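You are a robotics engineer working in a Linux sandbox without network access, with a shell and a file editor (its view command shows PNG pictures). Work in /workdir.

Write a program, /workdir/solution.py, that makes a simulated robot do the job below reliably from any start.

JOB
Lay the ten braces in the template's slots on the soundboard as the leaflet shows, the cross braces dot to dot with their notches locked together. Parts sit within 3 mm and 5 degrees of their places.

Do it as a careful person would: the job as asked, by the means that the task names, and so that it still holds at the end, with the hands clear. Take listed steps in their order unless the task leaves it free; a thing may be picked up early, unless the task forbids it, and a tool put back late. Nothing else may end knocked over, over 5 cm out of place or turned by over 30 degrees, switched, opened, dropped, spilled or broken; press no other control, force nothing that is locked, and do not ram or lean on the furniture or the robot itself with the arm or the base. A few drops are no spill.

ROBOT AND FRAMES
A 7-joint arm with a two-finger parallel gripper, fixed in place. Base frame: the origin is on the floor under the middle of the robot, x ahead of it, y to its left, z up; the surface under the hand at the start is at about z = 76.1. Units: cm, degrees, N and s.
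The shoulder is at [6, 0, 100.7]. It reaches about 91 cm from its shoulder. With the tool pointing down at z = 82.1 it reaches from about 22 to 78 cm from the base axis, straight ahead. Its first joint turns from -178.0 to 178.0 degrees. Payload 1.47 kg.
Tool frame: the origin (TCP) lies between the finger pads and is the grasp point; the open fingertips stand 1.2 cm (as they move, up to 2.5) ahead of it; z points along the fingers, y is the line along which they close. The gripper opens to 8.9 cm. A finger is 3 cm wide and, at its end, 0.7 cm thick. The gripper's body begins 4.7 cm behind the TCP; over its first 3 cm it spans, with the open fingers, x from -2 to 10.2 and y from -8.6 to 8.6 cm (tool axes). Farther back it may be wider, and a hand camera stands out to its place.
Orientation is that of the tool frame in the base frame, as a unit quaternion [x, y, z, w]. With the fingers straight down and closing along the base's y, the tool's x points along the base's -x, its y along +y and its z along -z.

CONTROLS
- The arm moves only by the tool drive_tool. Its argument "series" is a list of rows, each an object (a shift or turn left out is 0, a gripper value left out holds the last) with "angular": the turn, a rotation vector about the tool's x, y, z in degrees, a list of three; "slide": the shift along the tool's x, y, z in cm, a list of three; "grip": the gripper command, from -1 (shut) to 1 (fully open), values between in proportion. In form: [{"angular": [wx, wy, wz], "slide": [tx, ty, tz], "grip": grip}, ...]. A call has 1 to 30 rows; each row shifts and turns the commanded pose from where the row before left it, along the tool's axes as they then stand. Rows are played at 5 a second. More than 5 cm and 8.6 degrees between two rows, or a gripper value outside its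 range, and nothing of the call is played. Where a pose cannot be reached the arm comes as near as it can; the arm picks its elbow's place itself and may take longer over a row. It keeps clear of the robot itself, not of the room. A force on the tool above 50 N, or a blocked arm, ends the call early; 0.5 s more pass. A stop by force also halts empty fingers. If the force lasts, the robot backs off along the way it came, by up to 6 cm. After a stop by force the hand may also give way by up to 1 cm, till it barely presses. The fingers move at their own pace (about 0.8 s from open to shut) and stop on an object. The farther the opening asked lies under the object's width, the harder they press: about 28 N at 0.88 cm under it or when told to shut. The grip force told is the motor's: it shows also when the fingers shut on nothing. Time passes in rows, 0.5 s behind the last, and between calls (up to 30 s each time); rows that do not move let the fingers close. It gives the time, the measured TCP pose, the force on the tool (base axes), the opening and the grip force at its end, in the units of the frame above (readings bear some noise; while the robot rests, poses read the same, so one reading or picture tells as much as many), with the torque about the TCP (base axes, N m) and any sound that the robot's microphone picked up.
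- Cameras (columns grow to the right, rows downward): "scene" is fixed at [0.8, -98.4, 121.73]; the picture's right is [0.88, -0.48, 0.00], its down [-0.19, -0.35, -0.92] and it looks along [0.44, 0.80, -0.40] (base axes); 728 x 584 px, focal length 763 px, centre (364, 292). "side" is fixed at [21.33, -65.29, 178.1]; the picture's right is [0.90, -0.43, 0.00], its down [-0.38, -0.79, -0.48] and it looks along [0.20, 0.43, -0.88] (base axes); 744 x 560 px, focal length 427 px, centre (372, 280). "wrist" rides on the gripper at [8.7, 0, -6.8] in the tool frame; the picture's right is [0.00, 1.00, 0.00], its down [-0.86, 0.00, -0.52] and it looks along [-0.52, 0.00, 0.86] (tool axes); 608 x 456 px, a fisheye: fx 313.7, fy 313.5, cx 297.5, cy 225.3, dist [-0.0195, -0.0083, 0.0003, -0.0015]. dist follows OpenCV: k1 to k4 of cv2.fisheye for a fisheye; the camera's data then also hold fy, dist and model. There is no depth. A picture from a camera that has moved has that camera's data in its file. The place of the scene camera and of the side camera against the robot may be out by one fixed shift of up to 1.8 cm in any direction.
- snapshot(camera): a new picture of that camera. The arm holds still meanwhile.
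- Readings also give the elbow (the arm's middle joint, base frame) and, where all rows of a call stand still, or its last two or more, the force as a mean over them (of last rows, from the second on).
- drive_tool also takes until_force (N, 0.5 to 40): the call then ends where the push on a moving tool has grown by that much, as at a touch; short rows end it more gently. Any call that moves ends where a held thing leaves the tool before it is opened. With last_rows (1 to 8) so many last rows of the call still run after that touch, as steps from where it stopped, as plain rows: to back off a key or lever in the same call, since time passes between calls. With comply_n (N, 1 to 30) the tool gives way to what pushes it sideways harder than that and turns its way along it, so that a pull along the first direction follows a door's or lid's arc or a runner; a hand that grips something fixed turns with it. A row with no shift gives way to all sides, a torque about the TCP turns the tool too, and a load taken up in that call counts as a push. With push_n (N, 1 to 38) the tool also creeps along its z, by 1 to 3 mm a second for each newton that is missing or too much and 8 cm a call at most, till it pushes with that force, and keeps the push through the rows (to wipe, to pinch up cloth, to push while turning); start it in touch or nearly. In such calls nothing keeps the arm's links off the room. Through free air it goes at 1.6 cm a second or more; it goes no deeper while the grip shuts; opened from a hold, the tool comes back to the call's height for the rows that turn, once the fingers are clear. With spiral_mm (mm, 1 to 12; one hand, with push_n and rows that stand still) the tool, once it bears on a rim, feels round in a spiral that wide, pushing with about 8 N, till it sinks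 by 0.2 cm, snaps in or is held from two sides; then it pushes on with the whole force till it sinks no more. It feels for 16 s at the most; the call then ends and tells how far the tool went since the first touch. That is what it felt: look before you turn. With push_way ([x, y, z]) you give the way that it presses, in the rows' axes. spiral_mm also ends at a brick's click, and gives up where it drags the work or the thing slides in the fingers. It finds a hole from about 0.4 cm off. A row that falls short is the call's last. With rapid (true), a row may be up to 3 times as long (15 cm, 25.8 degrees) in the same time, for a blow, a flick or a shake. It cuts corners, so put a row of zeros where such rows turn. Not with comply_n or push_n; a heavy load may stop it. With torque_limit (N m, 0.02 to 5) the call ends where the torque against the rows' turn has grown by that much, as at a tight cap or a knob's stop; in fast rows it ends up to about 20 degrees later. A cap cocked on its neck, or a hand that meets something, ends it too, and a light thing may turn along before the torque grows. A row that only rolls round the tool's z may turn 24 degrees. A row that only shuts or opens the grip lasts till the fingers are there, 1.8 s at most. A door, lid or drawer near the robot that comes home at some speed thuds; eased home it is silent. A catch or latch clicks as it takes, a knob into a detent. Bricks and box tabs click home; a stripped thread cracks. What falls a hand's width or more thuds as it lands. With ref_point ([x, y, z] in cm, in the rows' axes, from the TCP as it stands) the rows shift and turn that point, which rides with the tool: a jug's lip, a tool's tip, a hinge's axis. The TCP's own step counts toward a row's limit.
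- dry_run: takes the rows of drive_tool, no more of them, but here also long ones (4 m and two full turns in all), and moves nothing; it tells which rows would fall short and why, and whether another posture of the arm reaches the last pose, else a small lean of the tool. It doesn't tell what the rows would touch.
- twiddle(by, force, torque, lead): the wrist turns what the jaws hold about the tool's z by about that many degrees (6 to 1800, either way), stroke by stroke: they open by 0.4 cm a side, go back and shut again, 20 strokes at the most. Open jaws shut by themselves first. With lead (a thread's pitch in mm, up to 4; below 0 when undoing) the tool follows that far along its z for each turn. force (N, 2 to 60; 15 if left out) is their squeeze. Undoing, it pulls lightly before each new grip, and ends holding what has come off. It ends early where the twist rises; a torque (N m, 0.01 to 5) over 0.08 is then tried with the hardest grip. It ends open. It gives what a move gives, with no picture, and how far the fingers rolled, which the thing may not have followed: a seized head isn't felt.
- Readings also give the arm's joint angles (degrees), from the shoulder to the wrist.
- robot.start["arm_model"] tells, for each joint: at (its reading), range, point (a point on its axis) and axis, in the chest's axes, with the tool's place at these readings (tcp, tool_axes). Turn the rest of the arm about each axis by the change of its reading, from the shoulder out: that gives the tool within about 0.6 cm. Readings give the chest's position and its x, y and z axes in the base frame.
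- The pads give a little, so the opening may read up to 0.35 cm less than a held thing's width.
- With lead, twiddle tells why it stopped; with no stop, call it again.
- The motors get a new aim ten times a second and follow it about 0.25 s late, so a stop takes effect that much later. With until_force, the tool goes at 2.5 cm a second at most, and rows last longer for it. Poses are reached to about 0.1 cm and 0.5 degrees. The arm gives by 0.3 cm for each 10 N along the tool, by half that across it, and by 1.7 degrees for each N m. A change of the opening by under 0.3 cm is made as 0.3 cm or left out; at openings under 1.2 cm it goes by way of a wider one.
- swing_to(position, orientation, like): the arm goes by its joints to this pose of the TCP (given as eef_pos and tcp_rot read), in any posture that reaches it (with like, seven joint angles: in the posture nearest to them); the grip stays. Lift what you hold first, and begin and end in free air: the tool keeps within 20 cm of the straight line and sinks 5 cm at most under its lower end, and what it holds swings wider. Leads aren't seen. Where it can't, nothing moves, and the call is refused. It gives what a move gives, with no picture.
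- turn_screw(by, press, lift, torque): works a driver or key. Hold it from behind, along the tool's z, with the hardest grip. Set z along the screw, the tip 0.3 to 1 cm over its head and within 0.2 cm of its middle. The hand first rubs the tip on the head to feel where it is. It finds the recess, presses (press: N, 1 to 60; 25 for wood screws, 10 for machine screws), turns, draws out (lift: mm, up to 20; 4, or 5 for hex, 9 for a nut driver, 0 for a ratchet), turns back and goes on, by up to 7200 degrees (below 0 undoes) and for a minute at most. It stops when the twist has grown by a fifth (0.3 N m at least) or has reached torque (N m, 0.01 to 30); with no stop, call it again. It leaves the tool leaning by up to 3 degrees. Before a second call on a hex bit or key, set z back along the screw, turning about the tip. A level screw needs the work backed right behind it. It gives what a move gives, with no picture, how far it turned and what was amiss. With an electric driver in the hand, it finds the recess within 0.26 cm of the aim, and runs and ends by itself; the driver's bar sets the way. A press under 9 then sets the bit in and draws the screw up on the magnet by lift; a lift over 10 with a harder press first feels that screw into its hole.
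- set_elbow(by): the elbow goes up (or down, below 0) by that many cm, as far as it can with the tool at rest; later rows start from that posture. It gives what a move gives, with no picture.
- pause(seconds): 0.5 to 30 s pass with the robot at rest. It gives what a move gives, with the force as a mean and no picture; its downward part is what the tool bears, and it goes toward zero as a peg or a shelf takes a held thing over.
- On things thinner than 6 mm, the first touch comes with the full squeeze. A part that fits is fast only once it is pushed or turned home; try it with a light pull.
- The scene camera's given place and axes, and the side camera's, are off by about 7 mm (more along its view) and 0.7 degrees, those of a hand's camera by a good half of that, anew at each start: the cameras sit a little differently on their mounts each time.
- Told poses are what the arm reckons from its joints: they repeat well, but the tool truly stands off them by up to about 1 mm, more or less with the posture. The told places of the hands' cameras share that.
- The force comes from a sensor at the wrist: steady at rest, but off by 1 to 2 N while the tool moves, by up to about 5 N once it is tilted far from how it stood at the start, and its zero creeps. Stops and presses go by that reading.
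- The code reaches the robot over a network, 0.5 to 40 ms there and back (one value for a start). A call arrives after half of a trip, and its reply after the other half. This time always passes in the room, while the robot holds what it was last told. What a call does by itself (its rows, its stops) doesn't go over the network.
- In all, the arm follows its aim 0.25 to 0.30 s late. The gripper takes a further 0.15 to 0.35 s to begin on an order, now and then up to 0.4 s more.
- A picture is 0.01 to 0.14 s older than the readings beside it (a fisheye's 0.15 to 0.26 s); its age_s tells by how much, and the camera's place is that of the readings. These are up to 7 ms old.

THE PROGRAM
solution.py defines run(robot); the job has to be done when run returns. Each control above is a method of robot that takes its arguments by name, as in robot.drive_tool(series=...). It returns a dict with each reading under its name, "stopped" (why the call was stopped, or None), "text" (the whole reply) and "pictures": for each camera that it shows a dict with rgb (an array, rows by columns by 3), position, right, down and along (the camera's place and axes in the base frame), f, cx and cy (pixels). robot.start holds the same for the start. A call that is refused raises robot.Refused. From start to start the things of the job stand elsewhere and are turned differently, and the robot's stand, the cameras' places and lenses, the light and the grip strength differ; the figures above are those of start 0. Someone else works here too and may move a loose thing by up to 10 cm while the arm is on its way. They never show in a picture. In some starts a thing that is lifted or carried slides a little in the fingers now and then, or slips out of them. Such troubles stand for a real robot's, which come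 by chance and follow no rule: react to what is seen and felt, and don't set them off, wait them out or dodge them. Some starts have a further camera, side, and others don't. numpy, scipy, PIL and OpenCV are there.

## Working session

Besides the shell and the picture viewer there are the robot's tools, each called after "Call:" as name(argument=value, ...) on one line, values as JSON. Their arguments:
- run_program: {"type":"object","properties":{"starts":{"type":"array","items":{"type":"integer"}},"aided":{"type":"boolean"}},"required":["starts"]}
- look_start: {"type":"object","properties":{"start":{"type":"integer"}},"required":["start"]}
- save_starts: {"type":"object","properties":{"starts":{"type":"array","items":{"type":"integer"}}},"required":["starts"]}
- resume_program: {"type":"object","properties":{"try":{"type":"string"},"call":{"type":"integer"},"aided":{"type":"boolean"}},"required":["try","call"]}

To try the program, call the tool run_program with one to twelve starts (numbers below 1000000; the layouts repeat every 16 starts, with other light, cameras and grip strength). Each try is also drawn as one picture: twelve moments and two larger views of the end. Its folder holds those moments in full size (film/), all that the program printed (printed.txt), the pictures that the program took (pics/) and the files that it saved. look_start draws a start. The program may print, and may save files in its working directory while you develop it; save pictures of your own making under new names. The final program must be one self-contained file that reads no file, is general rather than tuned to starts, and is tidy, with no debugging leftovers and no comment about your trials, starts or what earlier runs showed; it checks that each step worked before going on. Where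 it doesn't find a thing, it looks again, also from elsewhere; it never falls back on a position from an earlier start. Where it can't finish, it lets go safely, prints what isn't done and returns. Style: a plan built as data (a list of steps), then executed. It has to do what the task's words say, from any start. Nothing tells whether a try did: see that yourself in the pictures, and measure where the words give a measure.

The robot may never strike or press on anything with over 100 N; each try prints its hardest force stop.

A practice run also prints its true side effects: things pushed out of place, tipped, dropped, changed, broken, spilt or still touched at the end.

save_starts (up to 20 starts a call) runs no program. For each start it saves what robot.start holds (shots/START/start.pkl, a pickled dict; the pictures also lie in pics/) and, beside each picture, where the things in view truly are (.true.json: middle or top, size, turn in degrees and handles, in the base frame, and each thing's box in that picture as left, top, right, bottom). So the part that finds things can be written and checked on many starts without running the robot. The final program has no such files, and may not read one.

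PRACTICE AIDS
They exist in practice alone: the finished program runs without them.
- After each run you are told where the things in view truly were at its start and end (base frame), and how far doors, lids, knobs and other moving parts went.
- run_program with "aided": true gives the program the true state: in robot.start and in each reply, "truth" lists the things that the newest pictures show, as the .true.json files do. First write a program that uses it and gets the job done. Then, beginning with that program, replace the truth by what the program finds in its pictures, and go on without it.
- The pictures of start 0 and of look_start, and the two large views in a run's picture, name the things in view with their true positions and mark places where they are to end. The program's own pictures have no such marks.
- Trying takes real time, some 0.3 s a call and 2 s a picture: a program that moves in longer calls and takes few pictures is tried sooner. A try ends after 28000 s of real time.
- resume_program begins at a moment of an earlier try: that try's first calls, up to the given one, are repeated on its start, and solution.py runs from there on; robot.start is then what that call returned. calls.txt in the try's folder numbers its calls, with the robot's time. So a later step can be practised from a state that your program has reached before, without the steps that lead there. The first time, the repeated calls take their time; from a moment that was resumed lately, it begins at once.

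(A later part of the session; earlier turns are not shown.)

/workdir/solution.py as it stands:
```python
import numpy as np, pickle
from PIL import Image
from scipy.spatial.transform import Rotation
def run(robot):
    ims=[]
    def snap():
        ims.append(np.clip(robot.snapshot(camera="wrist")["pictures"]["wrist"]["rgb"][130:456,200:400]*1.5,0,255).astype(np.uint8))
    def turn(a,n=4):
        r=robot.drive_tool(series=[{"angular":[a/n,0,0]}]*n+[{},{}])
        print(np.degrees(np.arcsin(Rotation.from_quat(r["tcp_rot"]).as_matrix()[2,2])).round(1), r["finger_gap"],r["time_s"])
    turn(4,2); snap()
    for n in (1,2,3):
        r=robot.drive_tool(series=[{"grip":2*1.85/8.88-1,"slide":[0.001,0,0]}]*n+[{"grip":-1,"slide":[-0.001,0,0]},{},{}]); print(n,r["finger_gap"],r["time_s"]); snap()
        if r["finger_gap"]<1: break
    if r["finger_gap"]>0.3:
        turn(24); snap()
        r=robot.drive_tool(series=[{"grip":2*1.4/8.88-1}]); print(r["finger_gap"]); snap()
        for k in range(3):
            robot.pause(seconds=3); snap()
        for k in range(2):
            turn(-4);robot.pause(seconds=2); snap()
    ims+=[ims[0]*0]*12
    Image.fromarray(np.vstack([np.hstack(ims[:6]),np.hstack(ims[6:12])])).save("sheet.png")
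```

View /workdir/runs/013_start0/sheet.png

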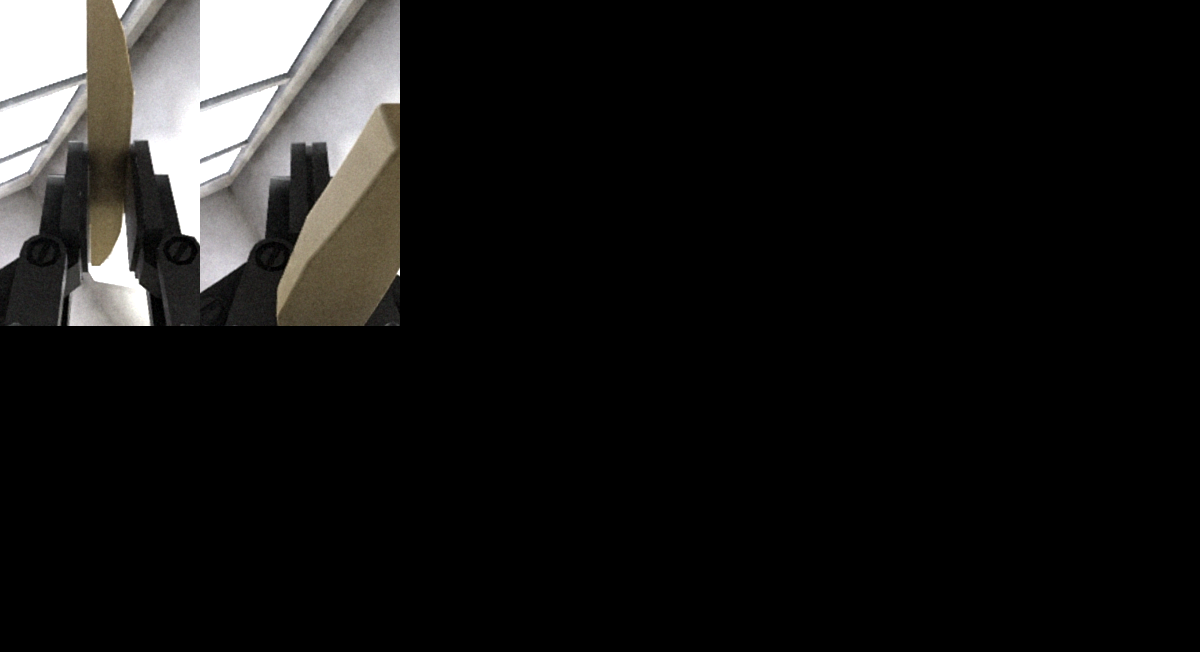

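```bash
cd /workdir; ls; ls dev dev/parts; cat dev/build.sh; cat dev/harness.py; cat dev/lib.py; wc -l dev/parts/*; cat dev/parts/a_base.py
```

```text
__pycache__
dev
pics
runs
shots
solution.py
start0
dev:
ba.pkl
ba.py
ba2.py
ba3.pkl
ba3.py
boards.pkl
build.sh
g.py
harness.py
lib.py
parts
x_common.py
x_tip.py

dev/parts:
a_base.py
b_view.py
c_room.py
d_arm.py
e_job.py
#!/bin/bash
cd /workdir
if [ "$1" = final ]; then cat dev/parts/*.py | grep -v '# DEV$' > solution.py; else cat dev/parts/*.py $1 dev/harness.py > solution.py; fi
python3 -m py_compile solution.py && wc -l solution.py

# ---- development harness
import pickle as _pickle, sys as _sys, time as _time, traceback as _tb
np.set_printoptions(suppress=True, linewidth=250, precision=3)
_TRACE = open("trace.txt", "w")
def _fmt(a):
    if isinstance(a, dict): return "{" + " ".join(f"{k}:{v:.2f}" for k, v in sorted(a.items())) + "}"
    return str(a)
class _Rec:
    def __init__(s, robot):
        s._r = robot; s.start = robot.start; s.Refused = robot.Refused; s.log = [("start", {}, robot.start)]; s.pics = 0
    def __getattr__(s, name):
        def call(**k):
            try: r = getattr(s._r, name)(**k)
            except s.Refused as e:
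                s.log.append((name, k, str(e))); trace("REFUSED", name, e); raise
            s.log.append((name, k, r))
            if name == "snapshot": s.pics += 1
            if r.get("stopped") and "as much as was asked" not in r["stopped"]: trace("STOPPED", name, r["stopped"])
            for line in r.get("text", "").splitlines():
                if any(w in line for w in ("thud", "click", "sound", "heard", "short")): trace("TEXT", line)
            return r
        return call
_REC = None
def trace(*a):
    print(f"[{len(_REC.log) - 1}|{_REC.pics}]", *map(_fmt, a), file=_TRACE, flush=True)
_run = run
def run(robot):
    global _REC
    _REC = _Rec(robot); t0 = _time.time()
    try: _run(_REC)
    except Exception: trace(_tb.format_exc()); raise
    finally:
        trace("END real", round(_time.time() - t0), "cpu", round(_time.process_time()))
        _pickle.dump(_REC.log, open("log.pkl", "wb"))
import glob,pickle,json,sys,time
from PIL import Image
for _f in sorted(glob.glob('/workdir/dev/parts/*.py')):
    exec(compile(open(_f).read(),_f,'exec'))
np.set_printoptions(suppress=True,linewidth=200,precision=3)
def load(run): return pickle.load(open(f'/workdir/runs/{run}/log.pkl','rb'))
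def truth(i):
    return json.load(open(f'/workdir/shots/{i%16}/pics/000_side.true.json'))['things']
def draw(view,pts,ok=None,k=2,im=None):
    if im is None: im=cv2.resize(np.clip(view.rgb,0,255).astype(np.uint8),None,fx=k,fy=k,interpolation=cv2.INTER_CUBIC)
    for j,p in enumerate(view.pixels(pts)):
        cv2.circle(im,(int((p[0]+.5)*k),int((p[1]+.5)*k)),1,(0,255,0) if ok is None or ok[j] else (255,0,255),-1)
    return im
def sheet(ims,n,path='/tmp/a.png',scale=1):
    ims=list(ims); h=max(i.shape[0] for i in ims); w=max(i.shape[1] for i in ims)
    ims=[np.pad(i if i.ndim==3 else np.dstack([i]*3),((0,h-i.shape[0]),(0,w-i.shape[1]),(0,0))) for i in ims]
    while len(ims)%n: ims.append(np.zeros_like(ims[0]))
    g=np.vstack([np.hstack(ims[i:i+n]) for i in range(0,len(ims),n)]).astype(np.uint8)
    if scale!=1: g=cv2.resize(g,None,fx=scale,fy=scale,interpolation=cv2.INTER_AREA)
    Image.fromarray(g).save(path)
def trace(*a): print(*a)

def gap_at(L,i):
    while not (isinstance(L[i][2],dict) and 'finger_gap' in L[i][2]): i-=1
    return L[i][2]['finger_gap']
def LV(L,i,me=np.zeros(6)):
    return View(L[i][2]['pictures']['wrist'],gap_at(L,i),np.array(me,float))
def im8(v): return np.clip(v.rgb,0,255).astype(np.uint8)
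  159 dev/parts/a_base.py
  263 dev/parts/b_view.py
  316 dev/parts/c_room.py
  142 dev/parts/d_arm.py
  689 dev/parts/e_job.py
 1569 total
"""Lays the ten braces into the slots of the soundboard's template.

Lengths are in cm, angles in degrees, poses are 4 x 4 matrices. A brace's frame has its origin
in the middle of its foot, x along it (toward the dot, if it has one) and z up. The board's frame
lies in the template's top, with x toward the tail and y toward the blue dot.
"""
from collections import Counter
from dataclasses import dataclass, field, replace
from itertools import product

import cv2
import numpy as np
from scipy.interpolate import CubicSpline
from scipy.ndimage import gaussian_filter1d
from scipy.spatial.transform import Rotation

# ---------------------------------------------------------------- the parts


@dataclass(frozen=True)
class Kind:
    """A brace's shape: a flat top between two tapers."""
    name: str
    length: float
    width: float
    height: float
    taper: float
    end_height: float
    dot: str = ""

    def profile(self):
        """The corners (x, z) of the top, from one end to the other."""
        share, rise = np.array([0, 0.435, 1]), np.array([0, 0.585, 1])
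        x = self.length / 2 - self.taper * share
        z = self.end_height + (self.height - self.end_height) * rise
        return np.r_[-x, x[::-1]], np.r_[z, z[::-1]]

    def on_its_side(self):
        """The shape that the fingers meet when the brace lies on its side."""
        return replace(self, width=self.height, height=self.width, dot="")


RED = Kind("red-dotted cross brace", 29.5, 0.8, 1.6, 6.0, 0.48, "red")
BLUE = Kind("blue-dotted cross brace", 29.5, 0.8, 1.6, 6.0, 0.48, "blue")
LONG_TONE = Kind("long tone bar", 19.05, 0.65, 1.4, 4.5, 0.45)
SHORT_TONE = Kind("short tone bar", 14.4, 0.65, 1.4, 3.45, 0.45)
FINGER = Kind("finger brace", 4.8, 0.65, 1.35, 1.2, 0.48)
WIDE = Kind("wide transverse brace", 20.4, 1.2, 1.7, 3.45, 0.51)
NARROW = Kind("narrow transverse brace", 14.4, 0.9, 1.5, 2.8, 0.5)
NOTCH_AT, DOT_AT, DOT_RADIUS, DOT_RISE = 3.25, 7.49, 0.315, 0.05


@dataclass(frozen=True)
class Step:
    """One brace and its slot, given by its middle and direction in the board's frame."""
    kind: Kind
    x: float
    y: float
    turn: float


PLAN = [
    Step(RED, 1.942, 2.299, -135.0),
    Step(BLUE, 1.942, -2.299, 135.0),
    Step(LONG_TONE, 14.263, -0.600, -69.10),
    Step(SHORT_TONE, 18.016, 3.603, -66.68),
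    Step(FINGER, 3.147, 8.034, -75.0),
    Step(FINGER, 6.194, 11.072, -75.0),
    Step(FINGER, 3.147, -8.034, 75.0),
    Step(FINGER, 6.194, -11.072, 75.0),
    Step(WIDE, -14.074, 0.0, 90.0),
    Step(NARROW, -18.274, 0.0, 90.0),
]

SLOT_DEPTH, SLOT_PLAY_ALONG, SLOT_PLAY_ACROSS = 0.5, 0.21, 0.11
BOARD_HEIGHT, USUAL_TOP = 2.6, 76.6
SOUNDBOARD_RIM, BASE_RIM = 1.0, 1.8
HOLE = (-7.828, 0.0, 4.484)
BOARD_DOTS = {"red": (-6.468, -8.029, 0.615), "blue": (-6.468, 8.029, 0.615)}
BRIDGE_PLATE = np.array([[5.444, 2.961], [8.292, 5.619], [8.292, -5.619], [5.444, -2.961]])
OUTLINE = CubicSpline(np.linspace(0, np.pi, 37), [
    23.43, 23.46, 23.52, 23.54, 23.50, 23.35, 23.08, 22.70, 22.13, 21.35, 20.39, 19.23, 17.89,
    16.44, 14.97, 13.56, 12.40, 11.51, 10.82, 10.35, 10.06, 9.92, 9.96, 10.21, 10.75, 11.74,
    13.43, 15.74, 17.94, 19.57, 20.70, 21.27, 21.37, 21.26, 21.14, 21.06, 21.05], bc_type="clamped")
LEAFLET_WIDTH, LEAFLET_DEPTH, LEAFLET_HEIGHT, LEAFLET_LEAN = 42.0, 19.3, 26.5, 30.0

# ---------------------------------------------------------------- poses


def rigid(shift=(0, 0, 0), turn=(0, 0, 0)):
    pose = np.eye(4)
    pose[:3, :3] = cv2.Rodrigues(np.radians(np.array(turn, float)))[0]
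    pose[:3, 3] = shift
    return pose


def level(x, y, z, turn):
    return rigid((x, y, z), (0, 0, turn))


def nudged(pose, change):
    """The pose shifted and turned along its own axes."""
    return pose @ rigid(change[:3], change[3:6])


def raised(pose, by):
    return rigid((0, 0, by)) @ pose


def inverse(pose):
    return np.linalg.inv(pose)


def offset(start, end):
    """The shift and turn, along the axes of start, that lead to end."""
    step = inverse(start) @ end
    return np.r_[step[:3, 3], Rotation.from_matrix(step[:3, :3]).as_rotvec(degrees=True)]


def apply(pose, points):
    return np.asarray(points) @ pose[:3, :3].T + pose[:3, 3]


def heading(pose):
    return np.degrees(np.arctan2(pose[1, 0], pose[0, 0]))


def wrapped(angle):
    return (angle + 180) % 360 - 180


def direction(angle):
    return np.array([np.cos(np.radians(angle)), np.sin(np.radians(angle))])


def unit(vectors):
    return vectors / (np.linalg.norm(vectors, axis=-1, keepdims=True) + 1e-12)


def outline(grow=0.0, count=240):
    """Points round the template and their outward normals."""
    angle = np.linspace(-np.pi, np.pi, count, endpoint=False)
    radius, slope = OUTLINE(np.abs(angle))[:, None], (OUTLINE(np.abs(angle), 1) * np.sign(angle))[:, None]
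    radial = np.c_[np.cos(angle), np.sin(angle)]
    normal = unit(radial * radius - radial[:, ::-1] * [-1, 1] * slope)
    return radial * radius + grow * normal, normal


def beyond_outline(points):
    """About how far points, given in the board's frame, lie outside the template's outline."""
    angle = np.abs(np.arctan2(points[..., 1], points[..., 0]))
    radius = OUTLINE(angle)
    return (np.hypot(points[..., 0], points[..., 1]) - radius) * radius / np.hypot(radius, OUTLINE(angle, 1))


def slot_pose(step):
    """The frame of the seated brace in the board's frame."""
    return level(step.x, step.y, -SLOT_DEPTH, step.turn)
```

```bash
cd /workdir; cat dev/parts/b_view.py
```

```text
# ---------------------------------------------------------------- pictures

CAMERA_IN_TOOL = np.array([[0, -0.8557, -0.5175, 8.66], [1, 0, 0, 0], [0, -0.5175, 0.8557, -6.75], [0, 0, 0, 1]])
CAMERA_IN_TOOL[:3, :3] = Rotation.from_matrix(CAMERA_IN_TOOL[:3, :3]).as_matrix()
FINGER_TIP, FINGER_HALF_WIDTH, FULL_GAP = 2.47, 1.5, 8.88
CHANNELS = {"top": (-0.3, 0, 1), "wood": (0.7, 0.3, -0.2), "red": (1, -1, 0), "blue": (-1, 0, 1)}


class View:
    """A picture with its camera. For the wrist camera, gap is the fingers' opening."""

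    def __init__(self, picture, gap=None, mount_error=np.zeros(6)):
        self.rgb = np.asarray(picture["rgb"], np.float32)
        self.told = np.eye(4)
        axes = np.array([picture["right"], picture["down"], picture["along"]]).T
        self.told[:3, :3] = Rotation.from_matrix(axes).as_matrix()
        self.told[:3, 3] = picture["position"]
        self.pose = nudged(self.told, mount_error)
        self.tool = self.told @ inverse(CAMERA_IN_TOOL)
        self.gap = gap
        self.focal = np.array([picture["f"], picture.get("fy", picture["f"])])
        self.centre = np.array([picture["cx"], picture["cy"]])
        self.dist = picture["dist"] if picture.get("model") == "fisheye" else None

    def stretch(self, angle):
        return np.polyval([*self.dist[::-1], 1], angle * angle)

    def pixels(self, points, pose=None):
        local = apply(inverse(self.pose if pose is None else pose), points)
        if self.dist is None:
            return local[..., :2] / np.maximum(local[..., 2:], 1e-3) * self.focal + self.centre
        radius = np.linalg.norm(local[..., :2], axis=-1, keepdims=True) + 1e-9
        angle = np.minimum(np.arctan2(radius, local[..., 2:]), 1.5)
        return local[..., :2] / radius * angle * self.stretch(angle) * self.focal + self.centre

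    def sees(self, points):
        """Which points lie in the picture and are not behind the hand."""
        u, v = np.moveaxis(self.pixels(points), -1, 0)
        rows, columns = self.rgb.shape[:2]
        inside = (u > 5) & (u < columns - 6) & (v > 5) & (v < rows - 6)
        if self.gap is None:
            return inside
        inside &= np.hypot(u - columns / 2, v - rows / 2) < 0.505 * columns
        eye = apply(inverse(self.tool), self.pose[:3, 3])
        ray = apply(inverse(self.tool), points) - eye
        tip = np.interp(self.gap, [2.6, 4.4, FULL_GAP], [FINGER_TIP, 2.32, 1.17])
        for x in np.linspace(-FINGER_HALF_WIDTH, FINGER_HALF_WIDTH, 4):
            share = (x - eye[0]) / np.minimum(ray[..., 0], -1e-6)
            across = np.abs(eye[1] + share * ray[..., 1]) - self.gap / 2
            back = tip - eye[2] - share * ray[..., 2]
            outer = np.interp(back, [0, 2, 4.5, 5], [1.1, 1.8, 2.6, 9])
            inner = np.interp(back, [4, 6], [-0.02, -0.02 - 0.25 * self.gap]) - 0.03 * self.gap
            inside &= ~((share < 1) & (back > -0.25) & (across > inner) & (across < outer))
        return inside & (ray[..., 2] > -0.345 * ray[..., 0])

    def sample(self, image, points):
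        """The image's values at a grid of points."""
        uv = self.pixels(points).astype(np.float32)
        return cv2.remap(image, uv[..., 0], uv[..., 1], cv2.INTER_LINEAR)

    def channel(self, name):
        return self.rgb @ np.array(CHANNELS[name], np.float32)

    def greenness(self):
        red, green, blue = np.moveaxis(cv2.GaussianBlur(self.rgb, (0, 0), 1.0), -1, 0)
        return (green - np.maximum(red, blue)) / (green + 15)


# ---------------------------------------------------------------- fitting shapes to a picture's edges


@dataclass
class Edges:
    """Points on a thing's edges. The named channel falls in the direction of the normal."""
    points: np.ndarray
    tangents: np.ndarray
    normals: np.ndarray
    channels: np.ndarray
    tags: np.ndarray

    @staticmethod
    def of(points, tangents, normals, channel, tag=""):
        points = np.atleast_2d(points)
        return Edges(points, np.broadcast_to(tangents, points.shape), np.broadcast_to(normals, points.shape),
                     np.full(len(points), channel), np.full(len(points), tag))

    @staticmethod
    def flat(points, z, normals, channel, tag=""):
        normals = np.broadcast_to(normals, points.shape)
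        normals = np.c_[normals, np.zeros(len(points))]
        return Edges.of(np.c_[points, np.full(len(points), z)], np.cross(normals, (0, 0, 1)), normals, channel, tag)

    @staticmethod
    def circle(x, y, z, radius, count, sign, channel, tag=""):
        radial = direction(np.arange(count) * 360 / count).T
        return Edges.flat((x, y) + radius * radial, z, sign * radial, channel, tag)

    @staticmethod
    def join(parts):
        return Edges(*(np.concatenate(column) for column in zip(*(vars(part).values() for part in parts))))

    def moved(self, pose):
        turn = pose[:3, :3].T
        return Edges(apply(pose, self.points), self.tangents @ turn, self.normals @ turn, self.channels, self.tags)

    def only(self, keep):
        return Edges(*(column[keep] for column in vars(self).values()))


def edge_slopes(view, edges, reach):
    """How steeply the picture falls across each edge, up to reach pixels to either side."""
    at = view.pixels(edges.points)
    along = unit(view.pixels(edges.points + 0.02 * edges.tangents) - at)
    across = along[:, ::-1] * [-1, 1]
    outward = view.pixels(edges.points + 0.02 * edges.normals) - at
    across *= np.where(np.sum(across * outward, 1) < 0, -1, 1)[:, None]
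    shifts = np.arange(-reach - 3, reach + 3.01, 0.25)
    grid = at[:, None, None] + shifts[:, None, None] * across[:, None, None]
    grid = (grid + np.array([-1.5, 0, 1.5])[:, None] * along[:, None, None]).astype(np.float32)
    profiles = np.zeros((len(at), len(shifts)))
    for name in set(edges.channels):
        mine = edges.channels == name
        uv = grid[mine].reshape(mine.sum(), -1, 2)
        values = cv2.remap(view.channel(name), uv[..., 0], uv[..., 1], cv2.INTER_LINEAR,
                           borderMode=cv2.BORDER_REPLICATE)
        profiles[mine] = values.reshape(mine.sum(), -1, 3).mean(2)
    slopes = -4 * gaussian_filter1d(profiles, 3.2, axis=1, order=1)
    return at, across, shifts[11:-11], slopes[:, 11:-11]


def find_edges(view, edges, reach):
    """For each edge point: whether an edge was found near it, where, and its normal in the picture."""
    at, across, shifts, slopes = edge_slopes(view, edges, reach)
    best = 1 + np.argmax(slopes[:, 1:-1], 1)
    before, peak, after = (slopes[np.arange(len(at)), best + k] for k in (-1, 0, 1))
    found = (peak > 3) & (peak >= before) & (peak >= after)
    shift = shifts[best] + 0.125 * (before - after) / np.minimum(before - 2 * peak + after, -1e-6)
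    return found, at + shift[:, None] * across, across


def fit_edges(tracks, spread, reaches):
    """Finds the parameters that lay edges onto pictures.

    A track is (view, edges, place), where place(parameters) is the pose of the edges' frame.
    spread tells how far each parameter may be from zero. Also gives each point's miss in pixels.
    """
    spread = np.array(spread, float)
    values = np.zeros(len(spread))
    for reach in reaches:
        matches = [find_edges(view, edges.moved(place(values)), reach) for view, edges, place in tracks]
        found = np.concatenate([match[0] for match in matches])

        def misses(trial):
            return np.concatenate([np.sum((view.pixels(apply(place(trial), edges.points)) - at) * across, 1)
                                   for (view, edges, place), (_, at, across) in zip(tracks, matches)])

        miss = misses(values)
        slope = np.array([misses(values + 1e-4 * row) - miss for row in np.eye(len(values))]).T[found] / 1e-4
        change = np.zeros(len(values))
        for scale in np.geomspace(max(0.4, reach / 2), max(0.4, reach / 6), 4):
            weight = 1 / (scale ** 2 + (miss[found] + slope @ change) ** 2)
            change = -np.linalg.solve(slope.T @ (slope * weight[:, None]) + np.diag(spread ** -2),
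                                      slope.T @ (weight * miss[found]) + values / spread ** 2)
        values += change
    return values, np.where(found, np.abs(misses(values)), np.inf)


def hidden_by(view, points, kind, pose, margin=0.15):
    """Which points lie behind a brace."""
    eye = apply(inverse(pose), view.pose[:3, 3])
    ray = apply(inverse(pose), points) - eye
    high = np.array([kind.length / 2, kind.width / 2, kind.height]) + margin
    low = np.array([-high[0], -high[1], -margin])
    ray = np.where(np.abs(ray) < 1e-9, 1e-9, ray)
    first, second = (low - eye) / ray, (high - eye) / ray
    enters, leaves = np.minimum(first, second).max(-1), np.maximum(first, second).min(-1)
    return (enters < leaves) & (enters < 1)


def template_edges():
    parts = []
    for step in PLAN:
        length, width = step.kind.length + SLOT_PLAY_ALONG, step.kind.width + SLOT_PLAY_ACROSS
        along = np.linspace(0.4 - length / 2, length / 2 - 0.4, int(length / 0.35))
        if step.kind.dot:
            along = along[np.abs(along - NOTCH_AT) > 0.9]
        across = np.linspace(-0.2, 0.2, 5)
        pose = level(step.x, step.y, 0, step.turn)
        for side in (1, -1):
            wall = Edges.flat(np.c_[along, np.full(len(along), side * width / 2)], 0, (0, -side), "top")
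            end = Edges.flat(np.c_[np.full(5, side * length / 2), across], 0, (-side, 0), "top")
            parts += [wall.moved(pose), end.moved(pose)]
    parts.append(Edges.circle(*HOLE[:2], 0, HOLE[2], 70, -1, "top", "rim"))
    parts += [Edges.circle(x, y, DOT_RISE, radius, 14, 1, colour) for colour, (x, y, radius) in BOARD_DOTS.items()]
    for start, end in zip(BRIDGE_PLATE, np.roll(BRIDGE_PLATE, -1, 0)):
        share = np.linspace(0.12, 0.88, int(2 * np.linalg.norm(end - start)))[:, None]
        parts.append(Edges.flat(start + share * (end - start), -0.12, unit(end - start)[::-1] * [-1, 1], "wood"))
    points, normals = outline(count=200)
    return Edges.join(parts + [Edges.flat(points, 0, normals, "top", "rim")])


TEMPLATE_EDGES = template_edges()


def visible_template(view, board, braces=()):
    """The template's edges that the view shows well; braces are the (kind, pose) in the way."""
    edges = TEMPLATE_EDGES.moved(board)
    to_eye = unit(view.pose[:3, 3] - edges.points)
    wall_shows = (edges.tags == "rim") & (np.sum(to_eye * edges.normals, 1) > 0.05)
    keep = view.sees(edges.points) & (to_eye[:, 2] > 0.5) & ~wall_shows
    for kind, pose in braces:
        keep &= ~hidden_by(view, edges.points, kind, pose, 0.25)
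    return TEMPLATE_EDGES.only(keep)


def lying_edges(kind, pose):
    """The outline of the upper side of a brace that lies on the other one."""
    x, z = kind.profile()
    corners = np.c_[np.r_[x[0], x, x[-1]], np.full(8, np.sign(pose[2, 1]) * kind.width / 2), np.r_[0, z, 0]]
    parts = []
    for index, (start, end) in enumerate(zip(corners, np.roll(corners, -1, 0))):
        share = np.linspace(0.15, 0.85, 4 + int(2 * np.linalg.norm(end - start)))[:, None]
        tag = {0: "back", 6: "front", 3: "side", 7: "side"}.get(index, "taper")
        along = unit(end - start)
        parts.append(Edges.of(start + share * (end - start), along, np.cross(along, (0, 1, 0)), "wood", tag))
    return parts


def standing_edges(kind, eye):
    """The outline of a standing brace's top, as seen from the eye."""
    corner_x, corner_z = kind.profile()
    x = np.linspace(0.12 - kind.length / 2, kind.length / 2 - 0.12, 26 + int(2.5 * kind.length))
    if kind is RED:
        x = x[np.abs(x - NOTCH_AT) > 0.9]
    z = np.interp(x, corner_x, corner_z)
    rise = (np.interp(x + 0.01, corner_x, corner_z) - z) / 0.01
    facing = ((eye[2] - z) - rise * (eye[0] - x)) / np.hypot(eye[2] - z, eye[0] - x) > 0.12
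    x, z, tangents = x[facing], z[facing], unit(np.c_[np.ones_like(rise), 0 * rise, rise])[facing]
    parts = [Edges.of(np.c_[x, np.full(len(x), side * kind.width / 2), z], tangents, (0, side, 0), "wood", "side")
             for side in (1, -1)]
    across = np.linspace(-0.28, 0.28, 5) * kind.width

    def crosswise(at, height, side, tag):
        outward = np.array([eye[2] - height, 0, at - eye[0]]) * side
        return Edges.of(np.c_[np.full(5, at), across, np.full(5, height)], (0, 1, 0), unit(outward), "wood", tag)

    for side, tag in ((1, "front"), (-1, "back")):
        corner = np.argmax(side * (corner_x - eye[0]) / (eye[2] - corner_z))
        parts.append(crosswise(corner_x[corner] + 0.02 * side, corner_z[corner], side, tag))
        if side * eye[0] - kind.length / 2 > 0.3 * eye[2]:
            parts.append(crosswise(side * kind.length / 2, 0, side, "foot"))
    if kind.dot:
        parts.append(Edges.circle(DOT_AT, 0, kind.height + DOT_RISE, DOT_RADIUS, 16, 1, kind.dot, "dot"))
    return parts


def brace_edges(view, kind, pose):
    """The edges of the brace's upper face that the view shows, in the brace's frame."""
    eye = apply(inverse(pose), view.pose[:3, 3])
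    edges = Edges.join(lying_edges(kind, pose) if abs(pose[2, 1]) > 0.7 else standing_edges(kind, eye))
    return edges.only(view.sees(apply(pose, edges.points)))
```

```bash
cd /workdir; cat dev/parts/c_room.py
```

```text
# ---------------------------------------------------------------- finding things

GREEN = 0.08
SIGHT_HEIGHT = 1.1


def ground_grid(middle, reach, cell, z):
    span = np.arange(-reach, reach + cell / 2, cell)
    x, y = np.meshgrid(middle[0] + span, middle[1] + span)
    return np.stack([x, y, np.full_like(x, z)], -1)


def best_place(grid, maps, pattern, reach, turns):
    """Where and how turned a pattern best matches maps of the grid; gives (score, pose)."""
    local = ground_grid((0, 0), reach, grid[0, 1, 0] - grid[0, 0, 0], 0)
    best = (-np.inf, None)
    for turn in turns:
        kernels = pattern(apply(level(0, 0, 0, -turn), local))
        score = sum(cv2.filter2D(values.astype(np.float32), -1, kernel.astype(np.float32),
                                 borderType=cv2.BORDER_CONSTANT) for values, kernel in zip(maps, kernels))
        cell = np.unravel_index(np.argmax(score), score.shape)
        if score[cell] > best[0]:
            best = (score[cell], level(*grid[cell], turn))
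    return best


def contrast(inside, outside):
    return inside / inside.sum() - outside / outside.sum()


def rough_board(views):
    """The board's pose to about a centimetre, or None."""
    grid = ground_grid((0, 0), 85, 0.5, USUAL_TOP - 0.3)
    solid, warm, count = np.zeros((3, *grid.shape[:2]))
    for view in views:
        seen = view.sees(grid)
        red, _, blue = np.moveaxis(view.sample(cv2.GaussianBlur(view.rgb, (0, 0), 1.0), grid), -1, 0)
        solid += seen * np.where(view.sample(view.greenness(), grid) > GREEN, -0.5, 0.5)
        warm += seen * np.clip(3 * (red - blue) / (red + blue + 10), 0, 1)
        count += seen

    def pattern(points):
        out = beyond_outline(points)
        hole = np.hypot(points[..., 0] - HOLE[0], points[..., 1]) < HOLE[2]
        dark = (out < -0.5) & ~hole
        return (contrast(out < SOUNDBOARD_RIM, (out > BASE_RIM) & (out < BASE_RIM + 2.5)),
                contrast((out > 0) & (out < SOUNDBOARD_RIM), dark) + 0.5 * contrast(hole, dark))

    maps = [solid / np.maximum(count, 1), warm / np.maximum(count, 1)]
    _, pose = best_place(grid, maps, pattern, 28, range(0, 360, 6))
    score, pose = best_place(grid, maps, pattern, 28, heading(pose) + np.arange(-4, 5))
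    return raised(pose, 0.3) if score > 0.7 else None


def fit_board(views, board, mount_error):
    """The board's pose and the wrist camera's mounting error that explain all views together.

    Also gives the share of the template's edges that were found in the worst view.
    """
    def track(index, view):
        def place(values):
            camera = nudged(nudged(view.told, mount_error + values[4:10]), values[10 + 6 * index:16 + 6 * index])
            return view.pose @ inverse(camera) @ board @ level(*values[:4])
        return view, visible_template(view, board), place

    tracks = [track(index, view) for index, view in enumerate(views)]
    slack = [0.03] * 3 + [0.06] * 3
    values, miss = fit_edges(tracks, [2, 2, 1, 4] + [0.5] * 6 + slack * len(views), (14, 9, 5, 3, 2, 1.5))
    shares = np.split(miss < 1, np.cumsum([len(edges.points) for _, edges, _ in tracks])[:-1])
    return board @ level(*values[:4]), mount_error + values[4:10], min(share.mean() for share in shares)


@dataclass
class Room:
    """The table, the walls round it and the leaflet, whose frame has y pointing backward."""
    table: np.ndarray
    half_size: np.ndarray
    open_side: int
    leaflet: np.ndarray = None

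    def edge_distances(self, points):
        local = apply(inverse(self.table), points)[..., :2]
        return np.concatenate([self.half_size - local, self.half_size + local], -1)

    def room_around(self, points):
        """How far points are from the walls and the leaflet."""
        room = np.delete(self.edge_distances(points), self.open_side, -1).min(-1)
        if self.leaflet is None:
            return room
        x, y, z = np.moveaxis(apply(inverse(self.leaflet), points), -1, 0)
        cos, sin = direction(LEAFLET_LEAN)
        beside = np.abs(x) - LEAFLET_WIDTH / 2
        before = np.maximum(z * sin - y * cos, z - LEAFLET_HEIGHT)
        outside = np.hypot(np.maximum(beside, 0), np.maximum(before, 0))
        return np.minimum(room, outside + np.minimum(np.maximum(beside, before), 0))

    def behind_leaflet(self, eye, points):
        if self.leaflet is None:
            return np.zeros(points.shape[:-1], bool)
        eye, points = apply(inverse(self.leaflet), eye), apply(inverse(self.leaflet), points)
        hidden = np.zeros(points.shape[:-1], bool)
        for z in np.linspace(0, LEAFLET_HEIGHT, 14):
            at = ray_at(eye, points, z)
            front = z * np.tan(np.radians(LEAFLET_LEAN)) - 1
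            hidden |= ((z < eye[2]) & (np.abs(at[..., 0]) < LEAFLET_WIDTH / 2 + 1)
                       & (at[..., 1] > front) & (at[..., 1] < LEAFLET_DEPTH + 1))
        return hidden


def map_room(views, board):
    """Finds the table by its green, and the leaflet as the patch on it where no green is seen."""
    z = board[2, 3] - BOARD_HEIGHT
    grid = ground_grid(board[:2, 3], 90, 0.4, z)
    green, seen = np.zeros((2, *grid.shape[:2]), bool)
    for view in views:
        visible = view.sees(grid) & (unit(view.pose[:3, 3] - grid)[..., 2] > 0.35)
        green |= visible & (view.sample(view.greenness(), grid) > GREEN)
        seen |= visible
    green = cv2.morphologyEx(green.astype(np.uint8), cv2.MORPH_OPEN, np.ones((3, 3))) > 0
    on_board = beyond_outline(apply(inverse(board), grid)) < BASE_RIM + 0.5
    _, labels = cv2.connectedComponents((green | on_board).astype(np.uint8))
    table_top = labels == labels[len(labels) // 2, len(labels) // 2]
    middle, size, turn = cv2.minAreaRect(grid[table_top & green][:, :2].astype(np.float32))
    room = Room(level(*middle, z, turn), np.array(size) / 2, 0)
    room.open_side = int(np.argmin(room.edge_distances(np.zeros(3))))

    def pattern(points):
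        x, y = np.abs(points[..., 0]) - LEAFLET_WIDTH / 2, points[..., 1]
        inside = (x < 0) & (y > 0) & (y < 6)
        return [contrast(inside & (y < 2), (x < 0) & (y < 0) & (y > -2))
                + contrast(inside & (x > -2), (x > 0) & (x < 2) & (y > 0) & (y < 6)),
                inside / inside.sum()]

    known = seen & ~on_board & (room.edge_distances(grid).min(-1) > 1)
    covered = np.where(green, -0.5, 0.5) * known
    facing = np.degrees(np.arctan2(board[1, 3], board[0, 3])) - 90
    _, pose = best_place(grid, [covered, covered], pattern, 24, facing + np.arange(-75, 76, 5))
    score, pose = best_place(grid, [covered, covered], pattern, 24, heading(pose) + np.arange(-3, 4))
    room.leaflet = pose if score > 1.2 else None
    return room


@dataclass(eq=False)
class Sighting:
    """A loose brace as a picture from eye showed it; cut tells that part of it may have been hidden."""
    pose: np.ndarray
    length: float
    dot: str = ""
    cut: bool = False
    on_board: bool = False
    eye: np.ndarray = None
    quality: float = 1.0
    looked_at: bool = False
    failures: Counter = field(default_factory=Counter)

    def line(self, count=2, share=1.0):
        """Points along the brace, at the height at which it was sighted."""
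        return apply(self.pose, np.outer(np.linspace(-share, share, count), (self.length / 2, 0, 0)) + (0, 0, SIGHT_HEIGHT))

    def distance(self, points):
        local = apply(inverse(self.pose), points)
        return np.hypot(np.maximum(np.abs(local[..., 0]) - self.length / 2, 0), local[..., 1])

    def overlaps(self, other, within):
        return min(self.distance(other.line(3, 0.6)).max(), other.distance(self.line(3, 0.6)).max()) < within

    def misfit(self, kind):
        """How badly this fits the kind of brace; under 1 it is worth a try."""
        if self.failures[kind] > 2 or self.dot not in ("", kind.dot) or self.cut and not self.looked_at:
            return np.inf
        missing = kind.length - self.length
        if self.cut:
            return 0.7 + max(0.5 * missing / kind.length, -0.2 * missing)
        return abs(missing) / (1.2 + 0.04 * kind.length) + 0.3 * (self.dot != kind.dot)


def ray_at(eye, points, z):
    """Where the lines of sight to the points pass the height z."""
    return points + (eye - points) * ((z - points[..., 2]) / (eye[2] - points[..., 2]))[..., None]


def backdrops(view, points, board, room, seated):
    """Which points the view shows against the bare table, and which against the bare template."""
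    eye, to_board = view.pose[:3, 3], inverse(board)
    visible = view.sees(points) & (unit(eye - points)[..., 2] > 0.6) & ~room.behind_leaflet(eye, points)
    table = visible.copy()
    for height in (0, 1, 2):
        at = ray_at(eye, points, room.table[2, 3] + height)
        table &= (beyond_outline(apply(to_board, at)) > BASE_RIM + 0.4) & (room.edge_distances(at).min(-1) > 1.2)
    at = ray_at(eye, points, board[2, 3])
    local = apply(to_board, at)
    x, y = local[..., 0], np.abs(local[..., 1])
    (near, narrow), (far, wide) = BRIDGE_PLATE[:2]
    plate = (x > near - 0.3) & (x < far + 0.3) & (y < np.interp(x, (near, far), (narrow, wide)) + 0.45)
    template = visible & (beyond_outline(local) < -0.3) & (np.hypot(x - HOLE[0], y) > HOLE[2] + 0.3) & ~plate
    for kind, pose in seated:
        template[template] = ~hidden_by(view, at[template], kind, pose, 0.3)
    return table, template


def strips(grid, mask, clear):
    """Splits a mask into straight strips, which may run on through places that are not clear.

    Gives the ends of each, its cells, and whether it ends at such a place.
    """
    cell, left = grid[0, 1, 0] - grid[0, 0, 0], mask.copy()
    while True:
        count, labels, sizes, _ = cv2.connectedComponentsWithStats(left.astype(np.uint8))
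        if count < 2 or sizes[1:, 4].max() * cell ** 2 < 0.9:
            return
        blob = labels == 1 + np.argmax(sizes[1:, 4])
        points = grid[blob][:, :2]
        if np.linalg.eigvalsh(np.cov(points.T))[0] > 0.5:
            across = points @ direction(np.arange(0, 180, 2))
            votes = [np.convolve(np.bincount(((row - row.min()) / 0.2).astype(int), minlength=9), np.bartlett(9), "same")
                     for row in across.T]
            best = int(np.argmax([row.max() for row in votes]))
            points = points[np.abs(across[:, best] - across[:, best].min() - 0.2 * np.argmax(votes[best]) - 0.1) < 1]
        axis = np.linalg.eigh(np.cov(points.T))[1][:, 1]
        frame = level(*points.mean(0), grid[0, 0, 2], np.degrees(np.arctan2(axis[1], axis[0])))
        along, across, _ = np.moveaxis(apply(inverse(frame), grid), -1, 0)
        band = np.abs(across) < 1.1
        hidden = np.sort(along[~clear & (np.abs(across) < 0.45)])
        wood = np.sort(along[mask & band])
        breaks = [k for k in np.nonzero(np.diff(wood) > 0.7)[0]
                  if wood[k + 1] - wood[k] > 10
                  or np.diff(np.r_[wood[k], hidden[(hidden > wood[k]) & (hidden < wood[k + 1])], wood[k + 1]]).max() > 0.7]
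        runs = np.split(wood, np.array(breaks, int) + 1)
        first, last = max(runs, key=lambda run: np.sum(blob & band & (along >= run[0]) & (along <= run[-1])))[[0, -1]]
        cells = mask & band & (along >= first) & (along <= last)
        cut = any(np.any(np.abs(hidden - end) < 0.5) for end in (first, last))
        if last - first > 1.5 and np.sum(cells & left) > 0.5 * np.sum(cells):
            yield apply(frame, [(first, 0, 0), (last, 0, 0)]), cells, cut
        left &= ~((np.abs(across) < 1.5) & (along > first - 0.5) & (along < last + 0.5))


def sight_braces(view, board, room, seated):
    """The loose braces that a view shows on the table and on the board."""
    eye, z = view.pose[:3, 3], room.table[2, 3]
    reach = 1.3 * (eye[2] - z)
    grid = ground_grid(eye, reach, reach / 300, z + SIGHT_HEIGHT)
    table, template = backdrops(view, grid, board, room, seated)
    red, green, blue = np.moveaxis(view.sample(cv2.GaussianBlur(view.rgb, (0, 0), 0.6), grid), -1, 0)

    def level_around(plain):
        plain = plain.astype(np.float32)
        return cv2.blur(green * plain, (61, 61)) / (cv2.blur(plain, (61, 61)) + 1e-4)

    light = level_around(table & (view.sample(view.greenness(), grid) > GREEN))
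    dots = {"red": table & (red > 1.6 * green + 10), "blue": table & (blue > 1.15 * np.maximum(red, green) + 10)}
    mask = table & (red > 0.95 * green) & (red > 1.12 * blue) & (red > 1.05 * light) | dots["red"] | dots["blue"]
    if template.any():
        warm = red > 1.15 * np.median(red[template] / (blue[template] + 1)) * blue
        mask |= template & warm & (green > 1.35 * level_around(template & ~warm))
    sightings = []
    for ends, cells, cut in strips(grid, mask, table | template):
        on_board = bool(np.sum(cells & template) > 0.05 * np.sum(cells))
        dot = next((name for name, spot in dots.items() if np.sum(spot & cells) > 2), "")
        if dot and (grid[dots[dot] & cells].mean(0) - ends.mean(0)) @ (ends[1] - ends[0]) < 0:
            ends = ends[::-1]
        if on_board:
            ends = ray_at(eye, ends, board[2, 3] + SIGHT_HEIGHT)
        middle, span = ends.mean(0) - (0, 0, SIGHT_HEIGHT), ends[1] - ends[0]
        quality = (eye[2] - z) / np.linalg.norm(eye - middle) ** 2 * (0.1 if cut else 1)
        sightings.append(Sighting(level(*middle, np.degrees(np.arctan2(span[1], span[0]))), np.linalg.norm(span),
                                  dot, cut, on_board, eye, quality))
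    return sightings


def triangulated(first, second):
    """The ends of a brace that was sighted from two sides."""
    start, end = second.line()
    normal = np.cross(start - second.eye, end - second.eye)
    rays = first.line() - first.eye
    return first.eye + rays * ((second.eye - first.eye) @ normal / (rays @ normal))[:, None]


def shares_of(edges, miss):
    """For each sort of edge, the share of its points that fit."""
    return {str(tag): float(np.mean(miss[edges.tags == tag] < 1)) for tag in set(edges.tags)}


def fit_brace(view, kind, pose, spread, reaches):
    """Refines a brace's pose; also gives, for each sort of edge in view, the share that fits."""
    for stage in (reaches[:-1], reaches[-1:]):
        edges = brace_edges(view, kind, pose)
        if np.sum(edges.tags == "side") < 8:
            return pose, {"side": 0.0}
        change, miss = fit_edges([(view, edges, lambda values, start=pose: nudged(start, values))], spread, stage)
        pose = nudged(pose, change)
    return pose, shares_of(edges, miss)


def identify(view, kind, guesses):
    """The pose of a brace of this kind that stands or lies as one of the guesses says, or None."""
    for guess in guesses:
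        standing = guess[2, 2] > 0.7
        spread = (1, 1, 0.03, 0.01, 0.01, 5) if standing else (1, 0.03, 1, 0.01, 5, 0.01)
        pose, shares = fit_brace(view, kind, guess, spread, (12, 7, 4, 2, 2))
        trace("  identify", kind.name, standing, pose[:3, 3], round(heading(pose), 2), shares)  # DEV
        marks = [shares[tag] > 0.5 for tag in ("front", "back", "dot") if tag in shares]
        if shares.get("side", 0) > 0.7 and shares.get("taper", 1) > 0.6 and marks and all(marks):
            return pose
    return None


def traced_edges(view, kind, pose):
    """The brace's edges that the view shows, each moved to just where it shows it."""
    edges = brace_edges(view, kind, pose)
    found, at, across = find_edges(view, edges.moved(pose), 2.5)
    here, outward = (np.sum((view.pixels(apply(pose, edges.points + step * edges.normals)) - at) * across, 1)
                     for step in (0, 0.01))
    edges.points = edges.points + (0.01 * here / (here - outward))[:, None] * edges.normals
    return edges.only(found)
```

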